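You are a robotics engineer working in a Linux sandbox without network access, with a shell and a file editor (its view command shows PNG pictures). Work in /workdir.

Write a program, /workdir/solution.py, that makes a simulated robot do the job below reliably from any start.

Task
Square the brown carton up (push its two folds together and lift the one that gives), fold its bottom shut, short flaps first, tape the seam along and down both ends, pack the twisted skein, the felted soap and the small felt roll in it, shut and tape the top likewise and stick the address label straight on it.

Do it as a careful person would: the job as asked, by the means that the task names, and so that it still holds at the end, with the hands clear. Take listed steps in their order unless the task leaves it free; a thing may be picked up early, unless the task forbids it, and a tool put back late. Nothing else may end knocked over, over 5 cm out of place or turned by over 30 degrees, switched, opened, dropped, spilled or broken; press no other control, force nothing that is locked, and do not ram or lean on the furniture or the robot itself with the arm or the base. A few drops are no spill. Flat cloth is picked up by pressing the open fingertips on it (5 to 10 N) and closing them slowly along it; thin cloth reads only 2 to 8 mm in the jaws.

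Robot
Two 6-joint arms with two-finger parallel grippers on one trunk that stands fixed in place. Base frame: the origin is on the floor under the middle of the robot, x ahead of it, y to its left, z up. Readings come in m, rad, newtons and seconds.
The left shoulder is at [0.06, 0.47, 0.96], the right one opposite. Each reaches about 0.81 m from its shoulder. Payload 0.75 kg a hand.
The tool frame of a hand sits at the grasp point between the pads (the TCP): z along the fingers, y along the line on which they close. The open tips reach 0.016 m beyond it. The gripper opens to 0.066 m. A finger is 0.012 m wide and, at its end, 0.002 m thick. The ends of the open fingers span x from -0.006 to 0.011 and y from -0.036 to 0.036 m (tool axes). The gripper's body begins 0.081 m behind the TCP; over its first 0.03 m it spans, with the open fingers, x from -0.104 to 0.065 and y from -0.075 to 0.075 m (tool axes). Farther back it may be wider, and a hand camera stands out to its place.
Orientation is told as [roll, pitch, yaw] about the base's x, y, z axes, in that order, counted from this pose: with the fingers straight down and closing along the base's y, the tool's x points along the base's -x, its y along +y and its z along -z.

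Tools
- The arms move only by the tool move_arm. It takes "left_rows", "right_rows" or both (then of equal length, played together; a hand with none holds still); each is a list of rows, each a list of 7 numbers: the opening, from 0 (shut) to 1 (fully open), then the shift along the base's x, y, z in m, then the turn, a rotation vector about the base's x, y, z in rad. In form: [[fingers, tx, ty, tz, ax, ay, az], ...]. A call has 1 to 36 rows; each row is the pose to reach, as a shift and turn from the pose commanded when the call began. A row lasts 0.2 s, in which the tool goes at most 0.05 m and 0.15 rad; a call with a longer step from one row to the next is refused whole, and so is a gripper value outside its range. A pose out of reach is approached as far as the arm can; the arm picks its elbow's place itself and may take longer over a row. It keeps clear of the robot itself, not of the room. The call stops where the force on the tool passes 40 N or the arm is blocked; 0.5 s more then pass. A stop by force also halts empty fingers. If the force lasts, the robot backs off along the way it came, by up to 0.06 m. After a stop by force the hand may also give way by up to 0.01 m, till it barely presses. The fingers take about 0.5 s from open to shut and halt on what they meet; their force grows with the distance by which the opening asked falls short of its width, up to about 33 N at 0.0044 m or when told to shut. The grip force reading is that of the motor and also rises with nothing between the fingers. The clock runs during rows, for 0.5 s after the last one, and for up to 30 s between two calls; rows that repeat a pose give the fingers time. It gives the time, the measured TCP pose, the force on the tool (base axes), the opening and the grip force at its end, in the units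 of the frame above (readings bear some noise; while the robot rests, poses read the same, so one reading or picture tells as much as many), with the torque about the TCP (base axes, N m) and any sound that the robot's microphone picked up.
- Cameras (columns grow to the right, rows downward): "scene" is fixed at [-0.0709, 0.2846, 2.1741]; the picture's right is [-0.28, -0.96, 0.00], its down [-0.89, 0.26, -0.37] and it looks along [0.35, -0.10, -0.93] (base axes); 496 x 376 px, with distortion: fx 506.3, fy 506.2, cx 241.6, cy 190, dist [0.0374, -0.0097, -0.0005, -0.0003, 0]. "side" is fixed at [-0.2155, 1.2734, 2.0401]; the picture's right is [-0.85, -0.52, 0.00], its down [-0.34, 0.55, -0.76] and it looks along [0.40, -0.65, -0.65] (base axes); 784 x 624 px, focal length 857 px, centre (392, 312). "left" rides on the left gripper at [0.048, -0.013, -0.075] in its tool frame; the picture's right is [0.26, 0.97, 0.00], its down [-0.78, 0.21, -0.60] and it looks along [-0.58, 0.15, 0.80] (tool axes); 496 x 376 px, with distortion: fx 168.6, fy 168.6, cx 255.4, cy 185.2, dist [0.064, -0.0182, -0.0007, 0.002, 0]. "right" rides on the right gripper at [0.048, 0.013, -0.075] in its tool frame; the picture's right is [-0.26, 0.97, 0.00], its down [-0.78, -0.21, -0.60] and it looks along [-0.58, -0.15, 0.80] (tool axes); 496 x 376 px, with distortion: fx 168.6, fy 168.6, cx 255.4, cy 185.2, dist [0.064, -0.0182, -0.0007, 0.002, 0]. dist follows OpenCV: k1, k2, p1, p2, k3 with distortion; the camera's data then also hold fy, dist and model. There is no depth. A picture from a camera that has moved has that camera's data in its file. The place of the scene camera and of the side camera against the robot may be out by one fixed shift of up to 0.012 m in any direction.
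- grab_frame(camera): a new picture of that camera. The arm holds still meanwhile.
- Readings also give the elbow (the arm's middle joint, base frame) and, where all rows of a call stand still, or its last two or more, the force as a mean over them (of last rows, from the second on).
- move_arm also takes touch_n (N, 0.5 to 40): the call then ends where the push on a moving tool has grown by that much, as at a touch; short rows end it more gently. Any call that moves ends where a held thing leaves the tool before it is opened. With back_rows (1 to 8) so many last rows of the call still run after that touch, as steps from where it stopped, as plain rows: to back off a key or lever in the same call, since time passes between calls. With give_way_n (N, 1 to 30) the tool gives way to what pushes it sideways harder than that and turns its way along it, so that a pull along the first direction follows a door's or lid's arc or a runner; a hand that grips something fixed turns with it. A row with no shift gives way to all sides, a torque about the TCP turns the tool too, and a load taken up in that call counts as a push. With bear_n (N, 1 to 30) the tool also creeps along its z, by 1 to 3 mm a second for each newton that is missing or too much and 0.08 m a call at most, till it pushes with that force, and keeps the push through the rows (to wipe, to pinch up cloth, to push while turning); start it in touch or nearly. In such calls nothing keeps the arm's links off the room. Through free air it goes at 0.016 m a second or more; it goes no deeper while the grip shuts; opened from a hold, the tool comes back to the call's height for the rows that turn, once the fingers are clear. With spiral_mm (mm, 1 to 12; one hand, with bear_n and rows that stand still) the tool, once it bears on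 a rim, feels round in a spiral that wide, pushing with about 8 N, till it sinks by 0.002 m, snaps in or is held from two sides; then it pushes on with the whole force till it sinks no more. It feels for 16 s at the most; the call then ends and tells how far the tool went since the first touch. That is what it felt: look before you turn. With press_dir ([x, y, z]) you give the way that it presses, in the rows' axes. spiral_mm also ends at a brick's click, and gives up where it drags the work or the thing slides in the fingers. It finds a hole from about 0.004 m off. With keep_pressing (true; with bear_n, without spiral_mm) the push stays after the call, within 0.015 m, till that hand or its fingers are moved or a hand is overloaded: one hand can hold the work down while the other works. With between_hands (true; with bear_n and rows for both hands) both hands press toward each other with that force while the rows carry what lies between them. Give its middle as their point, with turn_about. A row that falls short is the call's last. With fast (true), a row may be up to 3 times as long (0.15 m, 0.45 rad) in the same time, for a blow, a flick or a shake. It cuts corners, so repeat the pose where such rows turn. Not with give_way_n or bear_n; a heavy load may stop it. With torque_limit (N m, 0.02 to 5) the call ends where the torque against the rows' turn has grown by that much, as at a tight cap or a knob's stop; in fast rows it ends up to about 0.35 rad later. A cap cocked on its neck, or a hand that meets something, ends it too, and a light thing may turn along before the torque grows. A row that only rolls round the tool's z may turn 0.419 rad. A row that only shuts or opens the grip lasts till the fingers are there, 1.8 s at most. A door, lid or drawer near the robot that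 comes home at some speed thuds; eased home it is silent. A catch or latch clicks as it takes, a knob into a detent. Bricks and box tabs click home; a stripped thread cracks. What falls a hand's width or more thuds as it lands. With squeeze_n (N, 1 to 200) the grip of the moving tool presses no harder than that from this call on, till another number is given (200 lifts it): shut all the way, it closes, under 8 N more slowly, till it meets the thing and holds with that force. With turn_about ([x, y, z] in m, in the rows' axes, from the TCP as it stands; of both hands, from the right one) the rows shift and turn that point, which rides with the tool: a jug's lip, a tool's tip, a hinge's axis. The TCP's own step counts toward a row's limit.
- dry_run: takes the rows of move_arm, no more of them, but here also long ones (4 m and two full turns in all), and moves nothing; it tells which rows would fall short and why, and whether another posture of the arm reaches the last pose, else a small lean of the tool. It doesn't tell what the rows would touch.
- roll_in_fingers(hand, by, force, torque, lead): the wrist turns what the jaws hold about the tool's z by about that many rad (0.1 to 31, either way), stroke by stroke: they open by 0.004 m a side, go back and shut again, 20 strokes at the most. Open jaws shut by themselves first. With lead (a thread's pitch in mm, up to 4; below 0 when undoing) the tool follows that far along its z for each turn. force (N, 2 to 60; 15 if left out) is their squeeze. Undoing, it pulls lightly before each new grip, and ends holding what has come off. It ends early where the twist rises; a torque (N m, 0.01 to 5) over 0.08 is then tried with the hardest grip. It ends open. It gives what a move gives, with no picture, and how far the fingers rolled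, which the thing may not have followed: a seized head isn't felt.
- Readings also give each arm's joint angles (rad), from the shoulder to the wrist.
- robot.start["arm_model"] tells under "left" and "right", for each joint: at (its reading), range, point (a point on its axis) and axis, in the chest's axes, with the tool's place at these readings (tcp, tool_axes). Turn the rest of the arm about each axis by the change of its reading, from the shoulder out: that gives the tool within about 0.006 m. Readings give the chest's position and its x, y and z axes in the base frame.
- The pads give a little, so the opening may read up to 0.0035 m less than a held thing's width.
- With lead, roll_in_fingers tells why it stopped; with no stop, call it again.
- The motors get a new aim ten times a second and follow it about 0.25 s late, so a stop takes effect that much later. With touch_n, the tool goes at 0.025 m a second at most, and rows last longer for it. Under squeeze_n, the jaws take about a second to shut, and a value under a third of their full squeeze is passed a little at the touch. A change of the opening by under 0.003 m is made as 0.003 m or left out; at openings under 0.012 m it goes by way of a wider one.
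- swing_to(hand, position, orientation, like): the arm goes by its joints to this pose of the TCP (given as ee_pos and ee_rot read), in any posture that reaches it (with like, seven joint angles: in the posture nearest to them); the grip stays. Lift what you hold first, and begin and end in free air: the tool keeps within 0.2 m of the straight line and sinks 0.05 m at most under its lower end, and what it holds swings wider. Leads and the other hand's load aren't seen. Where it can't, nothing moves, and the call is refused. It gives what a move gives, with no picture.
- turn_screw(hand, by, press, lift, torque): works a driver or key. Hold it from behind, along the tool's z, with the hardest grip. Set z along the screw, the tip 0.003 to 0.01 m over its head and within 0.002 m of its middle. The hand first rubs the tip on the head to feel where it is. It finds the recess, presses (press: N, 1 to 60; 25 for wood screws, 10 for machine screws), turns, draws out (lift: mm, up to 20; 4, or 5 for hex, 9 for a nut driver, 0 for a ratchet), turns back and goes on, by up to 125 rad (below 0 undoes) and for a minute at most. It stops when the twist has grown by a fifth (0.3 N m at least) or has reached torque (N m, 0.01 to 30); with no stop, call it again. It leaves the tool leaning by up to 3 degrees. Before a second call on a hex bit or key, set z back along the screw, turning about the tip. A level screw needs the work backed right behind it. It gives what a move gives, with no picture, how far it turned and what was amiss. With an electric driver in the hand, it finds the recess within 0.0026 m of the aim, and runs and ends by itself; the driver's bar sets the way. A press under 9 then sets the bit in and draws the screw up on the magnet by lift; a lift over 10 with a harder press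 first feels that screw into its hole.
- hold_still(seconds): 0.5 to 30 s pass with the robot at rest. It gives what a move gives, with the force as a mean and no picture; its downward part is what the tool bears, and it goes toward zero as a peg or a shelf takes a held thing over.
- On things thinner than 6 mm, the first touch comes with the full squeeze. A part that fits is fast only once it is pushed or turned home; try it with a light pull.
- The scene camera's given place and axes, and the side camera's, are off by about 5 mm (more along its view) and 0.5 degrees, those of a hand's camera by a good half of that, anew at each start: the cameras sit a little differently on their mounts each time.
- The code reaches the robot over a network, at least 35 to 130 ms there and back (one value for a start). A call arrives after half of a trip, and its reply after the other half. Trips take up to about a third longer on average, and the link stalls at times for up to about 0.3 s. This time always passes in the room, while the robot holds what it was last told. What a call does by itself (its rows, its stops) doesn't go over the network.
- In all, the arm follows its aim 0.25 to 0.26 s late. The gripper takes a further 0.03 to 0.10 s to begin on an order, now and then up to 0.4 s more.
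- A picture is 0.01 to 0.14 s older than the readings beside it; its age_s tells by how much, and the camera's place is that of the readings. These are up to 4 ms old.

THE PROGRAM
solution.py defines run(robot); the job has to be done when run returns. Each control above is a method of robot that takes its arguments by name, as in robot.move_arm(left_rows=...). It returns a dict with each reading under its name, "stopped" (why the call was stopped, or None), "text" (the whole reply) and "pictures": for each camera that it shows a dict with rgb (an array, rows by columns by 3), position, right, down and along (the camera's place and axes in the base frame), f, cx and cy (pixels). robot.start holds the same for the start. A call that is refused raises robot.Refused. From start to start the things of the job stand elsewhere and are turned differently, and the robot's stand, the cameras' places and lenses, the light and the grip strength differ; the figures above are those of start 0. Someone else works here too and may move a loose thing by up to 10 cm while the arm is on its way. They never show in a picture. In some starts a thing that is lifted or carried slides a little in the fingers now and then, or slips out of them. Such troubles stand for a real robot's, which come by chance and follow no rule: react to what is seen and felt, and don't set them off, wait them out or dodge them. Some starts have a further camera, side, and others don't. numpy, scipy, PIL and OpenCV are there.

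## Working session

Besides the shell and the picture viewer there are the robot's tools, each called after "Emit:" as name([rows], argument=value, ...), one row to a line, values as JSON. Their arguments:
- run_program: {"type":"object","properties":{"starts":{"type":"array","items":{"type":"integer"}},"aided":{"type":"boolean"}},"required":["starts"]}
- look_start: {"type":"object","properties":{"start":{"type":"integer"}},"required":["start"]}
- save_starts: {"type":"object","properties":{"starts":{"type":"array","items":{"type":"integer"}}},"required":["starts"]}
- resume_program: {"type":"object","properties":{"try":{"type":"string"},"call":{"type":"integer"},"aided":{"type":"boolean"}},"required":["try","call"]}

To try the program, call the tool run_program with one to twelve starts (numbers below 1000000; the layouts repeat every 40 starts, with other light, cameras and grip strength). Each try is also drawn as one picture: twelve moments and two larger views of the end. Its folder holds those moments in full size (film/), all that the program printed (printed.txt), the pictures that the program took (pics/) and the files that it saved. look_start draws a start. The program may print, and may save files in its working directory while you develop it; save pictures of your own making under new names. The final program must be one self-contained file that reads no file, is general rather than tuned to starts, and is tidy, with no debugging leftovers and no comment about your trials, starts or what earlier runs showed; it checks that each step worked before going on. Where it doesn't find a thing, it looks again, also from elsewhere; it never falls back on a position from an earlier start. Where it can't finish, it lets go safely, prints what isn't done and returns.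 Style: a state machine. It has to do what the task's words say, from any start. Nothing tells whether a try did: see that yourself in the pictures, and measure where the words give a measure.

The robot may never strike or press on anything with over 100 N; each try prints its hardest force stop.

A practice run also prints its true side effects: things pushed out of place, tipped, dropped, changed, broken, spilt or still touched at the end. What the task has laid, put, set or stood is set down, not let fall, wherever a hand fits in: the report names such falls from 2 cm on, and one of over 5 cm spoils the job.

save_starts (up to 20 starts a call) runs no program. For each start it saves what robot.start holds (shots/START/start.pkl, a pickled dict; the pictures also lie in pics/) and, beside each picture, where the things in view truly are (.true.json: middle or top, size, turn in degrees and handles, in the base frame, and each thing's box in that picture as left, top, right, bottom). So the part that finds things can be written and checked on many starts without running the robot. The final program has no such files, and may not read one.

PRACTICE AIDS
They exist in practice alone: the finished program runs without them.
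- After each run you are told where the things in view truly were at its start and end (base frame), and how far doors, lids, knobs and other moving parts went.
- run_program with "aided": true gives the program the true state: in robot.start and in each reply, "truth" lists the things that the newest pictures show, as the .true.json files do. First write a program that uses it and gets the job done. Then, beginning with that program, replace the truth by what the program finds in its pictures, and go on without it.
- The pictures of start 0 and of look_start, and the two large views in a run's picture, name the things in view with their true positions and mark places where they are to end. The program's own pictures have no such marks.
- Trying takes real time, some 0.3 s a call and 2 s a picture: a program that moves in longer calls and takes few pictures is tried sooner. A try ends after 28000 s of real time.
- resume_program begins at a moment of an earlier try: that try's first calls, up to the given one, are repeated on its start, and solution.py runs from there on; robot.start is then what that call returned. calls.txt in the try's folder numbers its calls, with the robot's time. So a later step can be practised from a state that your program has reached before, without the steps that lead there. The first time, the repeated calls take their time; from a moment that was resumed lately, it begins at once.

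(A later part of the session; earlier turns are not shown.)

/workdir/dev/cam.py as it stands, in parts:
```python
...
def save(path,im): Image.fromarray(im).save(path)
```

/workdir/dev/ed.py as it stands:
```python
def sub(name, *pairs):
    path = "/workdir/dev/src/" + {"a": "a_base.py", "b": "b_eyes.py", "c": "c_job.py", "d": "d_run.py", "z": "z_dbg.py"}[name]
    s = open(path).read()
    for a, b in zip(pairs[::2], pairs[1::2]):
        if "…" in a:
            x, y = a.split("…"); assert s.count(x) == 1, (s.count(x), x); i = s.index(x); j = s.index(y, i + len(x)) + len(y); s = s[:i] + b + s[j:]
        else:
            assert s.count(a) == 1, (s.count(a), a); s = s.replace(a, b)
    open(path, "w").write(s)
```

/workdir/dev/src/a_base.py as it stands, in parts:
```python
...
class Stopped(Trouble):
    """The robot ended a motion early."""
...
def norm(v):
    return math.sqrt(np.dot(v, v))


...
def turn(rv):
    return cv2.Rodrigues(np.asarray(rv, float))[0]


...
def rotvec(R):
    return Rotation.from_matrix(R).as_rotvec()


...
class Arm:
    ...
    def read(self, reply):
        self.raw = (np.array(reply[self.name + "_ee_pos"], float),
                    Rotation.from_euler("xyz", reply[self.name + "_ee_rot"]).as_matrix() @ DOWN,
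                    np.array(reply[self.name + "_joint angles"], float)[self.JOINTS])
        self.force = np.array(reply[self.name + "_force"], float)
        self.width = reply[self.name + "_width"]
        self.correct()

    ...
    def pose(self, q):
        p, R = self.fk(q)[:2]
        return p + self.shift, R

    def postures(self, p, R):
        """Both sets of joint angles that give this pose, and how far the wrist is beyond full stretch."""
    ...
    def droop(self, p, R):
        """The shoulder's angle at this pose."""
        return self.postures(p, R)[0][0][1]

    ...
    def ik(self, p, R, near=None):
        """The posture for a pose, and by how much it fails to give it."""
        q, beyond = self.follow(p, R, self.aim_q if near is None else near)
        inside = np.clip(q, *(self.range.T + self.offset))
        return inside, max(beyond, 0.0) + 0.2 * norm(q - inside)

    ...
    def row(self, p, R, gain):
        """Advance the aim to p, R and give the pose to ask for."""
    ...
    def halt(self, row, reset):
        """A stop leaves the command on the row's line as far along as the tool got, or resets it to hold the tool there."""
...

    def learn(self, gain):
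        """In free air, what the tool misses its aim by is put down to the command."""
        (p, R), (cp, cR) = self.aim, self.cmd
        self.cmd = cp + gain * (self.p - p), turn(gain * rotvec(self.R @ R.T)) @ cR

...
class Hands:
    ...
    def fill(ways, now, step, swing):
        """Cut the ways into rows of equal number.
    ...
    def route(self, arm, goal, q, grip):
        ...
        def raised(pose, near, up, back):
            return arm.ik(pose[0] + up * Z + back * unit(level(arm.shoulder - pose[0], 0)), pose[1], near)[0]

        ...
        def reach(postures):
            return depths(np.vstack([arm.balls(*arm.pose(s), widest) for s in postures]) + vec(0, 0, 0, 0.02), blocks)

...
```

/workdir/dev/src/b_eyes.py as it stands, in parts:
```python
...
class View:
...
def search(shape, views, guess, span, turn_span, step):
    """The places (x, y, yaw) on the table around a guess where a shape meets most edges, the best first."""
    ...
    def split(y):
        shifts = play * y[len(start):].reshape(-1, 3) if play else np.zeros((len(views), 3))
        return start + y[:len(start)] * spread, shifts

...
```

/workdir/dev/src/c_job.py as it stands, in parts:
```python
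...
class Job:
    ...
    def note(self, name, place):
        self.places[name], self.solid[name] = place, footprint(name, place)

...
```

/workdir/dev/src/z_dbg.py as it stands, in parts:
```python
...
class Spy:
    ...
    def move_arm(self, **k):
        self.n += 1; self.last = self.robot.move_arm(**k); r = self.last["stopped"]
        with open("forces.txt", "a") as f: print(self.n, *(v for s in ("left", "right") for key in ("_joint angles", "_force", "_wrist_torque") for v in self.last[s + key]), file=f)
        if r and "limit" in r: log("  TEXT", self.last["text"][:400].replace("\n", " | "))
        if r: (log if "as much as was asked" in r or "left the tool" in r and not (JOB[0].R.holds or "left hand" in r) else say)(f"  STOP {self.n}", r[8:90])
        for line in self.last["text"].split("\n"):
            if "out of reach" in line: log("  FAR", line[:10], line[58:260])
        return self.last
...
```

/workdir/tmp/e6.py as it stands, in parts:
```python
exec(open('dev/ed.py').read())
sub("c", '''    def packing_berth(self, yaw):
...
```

Emit:
resume_program(try="147_start106", call=181, aided=true)

```text
start 106: the program ran to its end; ended at 329 s after 12 calls; force stops 0; side effects: order back bottom is still touched; order front bottom is still touched; order is still touched; picture: runs/149_start106/film.png
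truly, at the start (base frame, m): twisted skein middle [0.528, 0.482, 0.758], turned 81.0 degrees; brown carton inside top [0.455, 0.195, 0.813], turned -87.0 degrees; felted soap middle [0.633, 0.456, 0.756], turned -113.0 degrees; small felt roll middle [0.55, 0.367, 0.759], turned 1.0 degrees; address label middle [0.498, -0.323, 0.815], turned -75.0 degrees; brown carton back bottom flap middle [0.421, 0.053, 0.751], turned to 0.0 degrees (shut 90.0, open 0.0); brown carton back wall middle [0.507, 0.058, 0.751], turned to 178.0 degrees (shut 90.0, open 0.0); brown carton front bottom flap middle [0.414, 0.193, 0.742], turned to 0.0 degrees (shut 90.0, open 0.0); brown carton back top flap middle [0.593, 0.062, 0.751], turned to 0.0 degrees (shut 90.0, open 0.0); brown carton left bottom flap middle [0.416, 0.228, 0.748], turned to 0.0 degrees (shut 90.0, open 0.0); brown carton left wall middle [0.498, 0.232, 0.748], turned to 2.0 degrees (shut 90.0, open 0.0); teal tape gun middle [0.643, -0.107, 0.769], turned 7.0 degrees; label feeder middle [0.523, -0.317, 0.777], turned -75.0 degrees; brown carton front top flap middle [0.586, 0.202, 0.742], turned to 0.0 degrees (shut 90.0, open 0.0); brown carton left top flap middle [0.58, 0.236, 0.748], turned to 0.0 degrees (shut 90.0, open 0.0)
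truly, at the end (base frame, m): brown carton middle [0.411, -0.036, 0.861], turned -35.0 degrees; twisted skein middle [0.528, 0.482, 0.758], turned 81.0 degrees; brown carton inside top [0.452, 0.022, 0.906], turned -35.0 degrees; felted soap middle [0.633, 0.456, 0.756], turned -113.0 degrees; small felt roll middle [0.55, 0.367, 0.759], turned 1.0 degrees; address label middle [0.498, -0.323, 0.815], turned -75.0 degrees; brown carton left bottom flap middle [0.396, 0.06, 0.908], turned to 90.0 degrees (shut 90.0, open 0.0); brown carton left wall middle [0.368, 0.082, 0.861], turned to 87.2 degrees (shut 90.0, open 0.0); teal tape gun middle [0.609, -0.151, 0.769], turned 8.0 degrees; brown carton front bottom flap middle [0.432, -0.007, 0.911], turned to 90.3 degrees (shut 90.0, open 0.0); brown carton back bottom flap middle [0.479, 0.048, 0.912], turned to 90.3 degrees (shut 90.0, open 0.0); brown carton right top flap middle [0.542, -0.04, 0.779], turned to 1.0 degrees (shut 90.0, open 0.0); brown carton back wall middle [0.499, 0.078, 0.861], turned to 92.8 degrees (shut 90.0, open 0.0); label feeder middle [0.523, -0.317, 0.777], turned -75.0 degrees; brown carton right wall middle [0.543, -0.041, 0.861], turned to 87.2 degrees (shut 90.0, open 0.0); brown carton left top flap middle [0.368, 0.083, 0.779], turned to 0.2 degrees (shut 90.0, open 0.0)
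truly, parts that move: brown carton back bottom flap turns from 90 (shut) to 0 (open) degrees: 0 at the start, 0 to 90.3 on the way, 90.3 at the end; brown carton back wall turns from 90 (shut) to 0 (open) degrees: 178 at the start, 92.8 to 178 on the way, 92.8 at the end; brown carton front bottom flap turns from 90 (shut) to 0 (open) degrees: 0 at the start, 0 to 90.3 on the way, 90.3 at the end; brown carton back top flap turns from 90 (shut) to 0 (open) degrees: 0 at the start, 0 to 0 on the way, 0 at the end; brown carton left bottom flap turns from 90 (shut) to 0 (open) degrees: 0 at the start, 0 to 90 on the way, 90 at the end; brown carton left wall turns from 90 (shut) to 0 (open) degrees: 2 at the start, 2 to 87.2 on the way, 87.2 at the end; brown carton front top flap turns from 90 (shut) to 0 (open) degrees: 0 at the start, 0 to 0 on the way, 0 at the end; brown carton left top flap turns from 90 (shut) to 0 (open) degrees: 0 at the start, 0 to 0.2 on the way, 0.2 at the end
317.3 [0.5835, -0.1568, 0.7727] [0.902, 1.168, 0.707] [9.6, 6.0, -0.8] [0.33, -0.3, 0.04]  []
318.1 [0.5753, -0.1604, 0.7743] [0.883, 1.196, 0.726] [10.7, 6.5, -8.1] [0.11, 0.0, 0.02]  []
319.0 [0.5695, -0.1668, 0.7813] [0.852, 1.227, 0.742] [11.3, 5.7, -10.2] [0.0, 0.15, 0.03]  []
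319.8 [0.5658, -0.1698, 0.7881] [0.829, 1.243, 0.761] [15.6, 8.9, -12.8] [-0.01, 0.1, 0.06]  []
320.7 [0.5596, -0.1719, 0.7861] [0.824, 1.258, 0.775] [27.5, 16.2, -17.2] [0.17, 0.08, 0.01]  []
[('teal tape gun', [0.611, -0.146, 0.777], 5)]
[('teal tape gun', [0.611, -0.146, 0.777], 5)]
[('teal tape gun', [0.611, -0.146, 0.777], 5)]
324.7 [0.5595, -0.1721, 0.786] [0.824, 1.258, 0.775] [28.2, 15.5, -17.6] [0.2, 0.06, 0.05]  []
326.2 [0.5575, -0.1727, 0.7844] [0.82, 1.269, 0.77] [26.2, 16.4, -16.0] [0.01, 0.2, -0.07]  []
327.4 [0.5575, -0.1727, 0.7844] [0.82, 1.269, 0.77] [26.4, 16.4, -15.6] [-0.02, 0.22, -0.02]  []
328.7 [0.5575, -0.1727, 0.7844] [0.82, 1.269, 0.77] [26.3, 16.2, -15.7] [0.02, 0.23, -0.03]  []
```

```bash
cd /workdir && ls runs/149_start106/pics/*.png runs/149_start106/film | tail -22 | tr '\n' ' '; python3 - <<'E'
from PIL import Image
import glob
a=Image.open(sorted(glob.glob('/workdir/runs/149_start106/pics/*scene.png'))[-1]); b=Image.open(sorted(glob.glob('/workdir/runs/149_start106/film/*.png'))[-1]); print(b.size)
W=Image.new('RGB',(496+b.size[0],max(376,b.size[1]))); W.paste(a,(0,0)); W.paste(b,(496,0)); W.save('/workdir/tmp/a.png')
E
python3 - <<'E'
import glob,re
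for d in sorted(glob.glob('/workdir/runs/1[1-4]*_start*')):
    try: s=open(d+'/log.txt').read(); F={int(l.split()[0]):list(map(float,l.split()[1:])) for l in open(d+'/forces.txt')}
    except Exception: continue
    last=None
    for m in re.finditer(r'STOP (\d+) in row (\d+) \((\w+) hand\): the force on the tool passed.*?\[\1 \d+s (\w+)',s,re.S):
        n=int(m[1]); o=0 if m[3]=='left' else 13; prev=max(k for k in F if k<n) if min(F)<n else n
        if m[4]!=last: print(d[14:],n,m[3][0],m[4],'row',m[2],[F[prev][o+k] for k in (0,1,3)],[F[n][o+k] for k in (0,1,3)])
        last=m[4]
E
```

```text
runs/149_start106/pics/219_scene.png runs/149_start106/pics/220_right.png runs/149_start106/pics/221_left.png  runs/149_start106/film: 00_315s.png 01_315s.png 02_315s.png 03_321s.png 04_321s.png 05_321s.png 06_321s.png 07_321s.png 08_321s.png 09_329s.png 10_329s.png 11_329s.png (640, 400)
129_start28 342 l grasp row 12 [0.279, 0.421, 1.871] [0.286, 0.471, 1.878]
132_start36 186 l fold_left row 17 [1.112, 0.119, 1.878] [1.251, 0.272, 1.681]
140_start84 542 r roll_tape row 5 [0.607, 0.862, 0.742] [0.616, 0.855, 0.785]
140_start84 544 r free_hands row 4 [0.567, 0.972, 0.56] [0.564, 0.974, 0.641]
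140_start84 600 r roll_tape row 6 [0.595, 0.845, 0.785] [0.613, 0.84, 0.817]
140_start84 602 r free_hands row 5 [0.569, 0.939, 0.62] [0.567, 0.942, 0.681]
140_start88 476 r roll_tape row 6 [0.49, 0.806, 0.815] [0.513, 0.796, 0.841]
140_start88 478 r free_hands row 4 [0.469, 0.911, 0.621] [0.466, 0.92, 0.682]
144_start102 516 r roll_tape row 3 [1.758, 1.028, 0.899] [1.747, 1.028, 0.913]
146_start106 164 r take_gun row 8 [0.62, 0.977, 1.023] [0.62, 0.963, 0.977]
146_start146 164 r travel row 7 [0.621, 0.836, 0.885] [0.691, 0.836, 0.937]
146_start146 301 r roll_tape row 3 [1.562, 0.955, 0.778] [1.545, 0.956, 0.806]
146_start146 304 r free_hands row 5 [1.588, 1.072, 0.92] [1.588, 1.073, 1.009]
146_start146 352 r travel row 7 [0.607, 0.813, 0.918] [0.682, 0.81, 0.97]
147_start106 182 r take_gun row 8 [0.593, 0.916, 1.145] [0.599, 0.836, 1.269]
```

View /workdir/tmp/a.png

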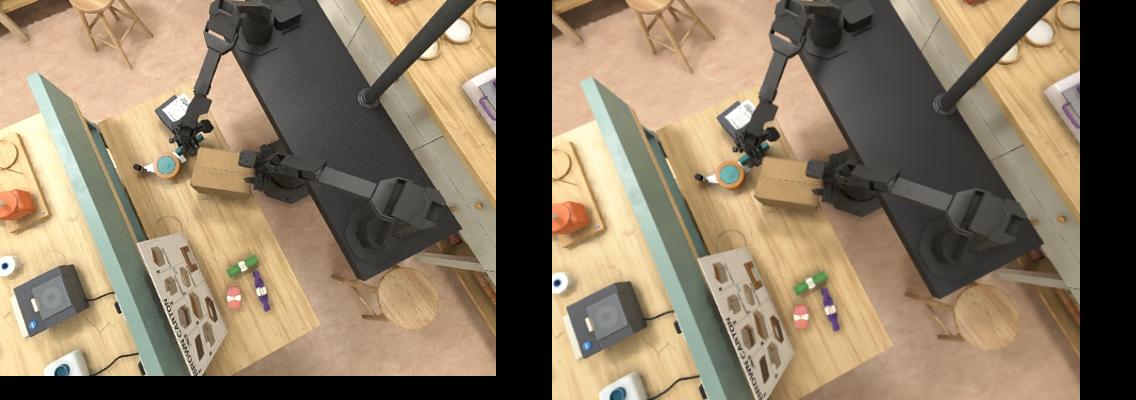

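```bash
cd /workdir && sed -n 263,266p runs/147_start106/calls.txt; grep -n "touch_n\|bear_n\|squeeze_n\|give_way" dev/src/[abcd]_*.py | head; grep -h "  FAR" runs/1[34]*/log.txt | cut -c1-130 | sort | uniq -c | sort -rn | head -12; grep -l "TROUBLE.*out of reach" runs/1[2-4]*/log.txt
```

```text
263 457.3 s move_arm
264 457.4 s grab_frame
265 459.3 s move_arm
266 460.9 s move_arm
      1   FAR right hand  row 5 (row 5: the arm is stretched; short by 0.006 m and 0.0 rad)
      1   FAR right hand  row 3 (row 3: the arm would meet the other arm; short by 0.011 m and 0.0 rad)
      1   FAR right hand  row 3 (row 3: the arm can't take that pose from this posture; short by 0.006 m and 0.017 rad)
      1   FAR right hand  row 11 (row 11: the arm can't take that pose from this posture; short by 0.007 m and 0.017 rad)
      1   FAR right hand  row 11 (row 11: the arm can't take that pose from this posture; short by 0.006 m and 0.035 rad)
      1   FAR right hand  row 1 (row 1: the arm would meet the robot's body; short by 0.004 m and 0.0 rad)
      1   FAR left hand  row 4 (row 4: the arm can't take that pose from this posture; short by 0.006 m and 0.017 rad)
      1   FAR left hand  row 4 (row 4: the arm can't take that pose from this posture; short by 0.005 m and 0.035 rad)
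runs/123_start31/log.txt
runs/137_start41/log.txt
runs/137_start53/log.txt
runs/140_start79/log.txt
runs/143_start91/log.txt
runs/144_start102/log.txt
runs/147_start106/log.txt
```

```bash
cd /workdir && python3 - <<'E'
exec(open('dev/ed.py').read())
sub("a",'''    def go(self, ways, step=0.03…arm.learn(0.5)
''','''    def play(self, rows, gain):
        """Send rows to the robot. Where it ends the call early, gives the reason and the number of the last row played."""
        asked, lists = {arm: [arm.cmd] for arm in (self.L, self.R)}, {}
        for arm in rows:
            lists[arm.name + "_rows"] = []
            for p, axes, arm.grip, arm.push in rows[arm]:
                (cp, cR), (lp, lR) = arm.row(p, axes, gain), asked[arm][-1]
                shift, rv = cp - lp, rotvec(cR @ lR.T)
                cp = lp + shift / max(1.0, norm(shift) / 0.049)
                cR = turn(rv / max(1.0, norm(rv) / 0.147)) @ lR
                asked[arm].append((cp, cR))
                lists[arm.name + "_rows"].append([float(v) for v in (arm.grip, *(cp - arm.cmd[0]), *rotvec(cR @ arm.cmd[1].T))])
            arm.cmd = asked[arm][-1]
        reply = self.robot.move_arm(**lists)
        self.note(reply)
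        short = re.search(r"\\w+ hand out of reach.*", reply["text"])
        why = reply["stopped"] or short and max(arm.miss for arm in rows) > 0.012 and short.group()
        if not why:
            return None, None
        played = int((re.findall(r"row (\\d+)", why) or [1])[0])
        for arm, poses in asked.items():
            arm.halt(poses[played - 1:played + 1] if arm in rows else poses * 2, "measured one" in why)
            arm.grip = rows[arm][played - 1][2] if arm in rows else arm.grip
        return why, played - 1

    def go(self, ways, step=0.03, swing=0.11, free=False, gain=5.0, patience=3):
        """Raises Stopped where the robot ends the motion early for a reason that matters. free: the hands end in free air."""
        ways = {arm: [way] if isinstance(way, tuple) else list(way) for arm, way in ways.items()}
        now = {arm: (*arm.aim, arm.grip, arm.push) for arm in (self.L, self.R)}
        rows = self.fill(ways, now, step, swing)
        for first in range(0, max(map(len, rows.values())), 36):
            why, last = self.play({arm: rows[arm][first:first + 36] for arm in ways}, gain)
            if why:
                rest = {arm: rows[arm][first + last + 1:] or rows[arm][-1:] if arm in ways else [now[arm]] for arm in now}
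                if not (patience and any(arm.shrugs_off(why, rest[arm][0]) for arm in now)):
                    raise Stopped(why)
                self.go(rest, step, swing, False, gain, patience - 1)
                break
        if free:
            for arm in ways:
                arm.learn(0.5)
''',
'''    def learn(self, gain):''','''    def shrugs_off(self, why, goal):
        """Whether a stop on the way to a goal is harmless: a row out of reach, a low shoulder that sticks as it rises, or the loss of nothing."""
        stuck = "force on the tool" in why and self.q[1] > max(0.75, self.droop(*goal[:2]) + 0.03)
        short = "out of reach" in why and "would meet" not in why
        return self.name + " hand" in why and (stuck or short or "left the tool" in why and not self.holds)

    def learn(self, gain):''',
'''            return arm.ik(pose[0] + up * Z + back * unit''','''            back = max(back, 1.2 * arm.postures(pose[0] + up * Z, pose[1])[1] + 0.02)
            return arm.ik(pose[0] + up * Z + back * unit''')
E
grep -h "left the tool" runs/14[3-7]*/log.txt | sed 's/[0-9]\+/N/g' | cut -c1-90 | sort | uniq -c; grep -h "STOP" runs/1[2-4]*/log.txt | sed 's/[0-9]\+/N/g' | cut -c1-100 | sort | uniq -c; sed -n 1,60p dev/sim.py | cut -c1-160
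```

```text
    102   STOP N in row N (right hand): the held thing left the tool; the commanded pose is now th
      2   TROUBLE stopped in row N (right hand): the held thing left the tool; the commanded pose 
      2   STOP N in row N (left hand): the force on the tool passed its limit at N N (the reading
      4   STOP N in row N (right hand): the arm was blocked (hand on something outside); the comma
      8   STOP N in row N (right hand): the arm was blocked (hand on something outside); the comman
     37   STOP N in row N (right hand): the force on the tool passed its limit at N N (the reading
    177   STOP N in row N (right hand): the held thing left the tool; the commanded pose is now the
"""Kinematic stand-in for the robot: follows commands exactly, no pictures."""
exec(open('/workdir/dev/off.py').read()); exec(open('/workdir/dev/src/c_job.py').read())
np.set_printoptions(precision=2)
OUT = []
def _go(self, ways, step=0.03, swing=0.11, **k):
    ways = {arm: [way] if isinstance(way, tuple) else list(way) for arm, way in ways.items()}
    rows = self.fill(ways, {arm: (*arm.aim, arm.grip, arm.push) for arm in ways}, step, swing)
    who = sys._getframe(1).f_code.co_name; miss = {a: 0 for a in ways}; hit = 0; sing = {a: 9 for a in ways}; room = 0
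    for i in range(len(next(iter(rows.values())))):
        for arm in ways:
            p, A, arm.grip, arm.push = rows[arm][i]; miss[arm] = max(miss[arm], arm.ik(p, A)[1]); arm.row(p, A, 5); arm.p, arm.R = arm.aim; arm.q = arm.aim_q; s
            room = max(room, overlap(arm.balls(*arm.aim), self.solid['table'] + self.solid['stand']), overlap(arm.balls(*arm.aim, 0), self.solid['stand']))
        hit = max(hit, overlap(self.L.balls(*self.L.aim), self.R.blocks()))
    for arm in ways:
        if miss[arm] > 0.004: OUT.append(f"!{who} {arm.name[0]} short {miss[arm]:.3f}")
        if sing[arm] < 0.15: OUT.append(f'!{who} {arm.name[0]} sing {sing[arm]:.2f}')
    if room > 0: OUT.append(f'!{who} room {room:.3f}')
    if hit > 0.004: OUT.append(f"!{who} hands {hit:.3f}")
Hands.go = _go
_choose = Hands.choose
def choose(self, arm, *a, **k):
    r = _choose(self, arm, *a, **k); OUT.append(f"{arm.name[0]}{[round(float(v), 3) if abs(v) < 1 and v else int(v) for v in r[0]]}{r[2]:.1f}".replace(" ", ""))
Hands.choose = choose
WIDTH = [0.003]
_jaws = Hands.jaws
def jaws(self, arms, grip, push=None):
    _jaws(self, arms, grip, push)
    for a in arms: a.width = max(grip * JAWS, WIDTH[0])
Hands.jaws = jaws
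def watch(self, *arms, **k):
    if arms: self.hands.travel({arm: self.lookout(arm, self.carton.middle) for arm in arms})
    self.solid["carton"] = self.carton.blocks()
Job.watch = watch
Job.locate = lambda *a, **k: True
Job.stands_still = lambda *a, **k: True
NAMES = dict(skein='twisted skein', roll='small felt roll', soap='felted soap', gun='teal tape gun', label='address label')
def make(s):
    job = Job(Fake(pickle.load(open(f'/workdir/shots/{s}/start.pkl', 'rb')))); T = lay.things(s)
    job.front = T['leaflet']['centre'][0] - 0.385 if 'leaflet' in T else 0.3
    job.solid["back"] = [between((job.front + 0.35, -0.02, 0), (1, 0.7, 1.04)), between((job.front + 0.49, -1, 0), (1, 1, 1.1))]
    for k, n in NAMES.items():
        if n in T: job.note(k, vec(*T[n]['centre'][:2], T[n]['yaw'] + 90 * (k == 'label')))
        else: job.solid[k] = []
    OUT.clear(); JOB[0] = job; return job

def flip(self, arm, q):
    arm.aim, arm.aim_q = arm.pose(q), q; arm.p, arm.R = arm.aim; OUT.append("flip" + arm.name[0])
Hands.flip = flip
TILT = [0]; JOB = [None]
def find_held_gun(*a):
    return (gun_seat(TILT[0]) if TILT[0] else JOB[0].seat), 1
Eyes.look = lambda *a: None
_rt = Job.roll_tape
def rt(self, *st):
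    _rt(self, *st); self.hands.heard = "snap"; return 9
Job.roll_tape = rt
```

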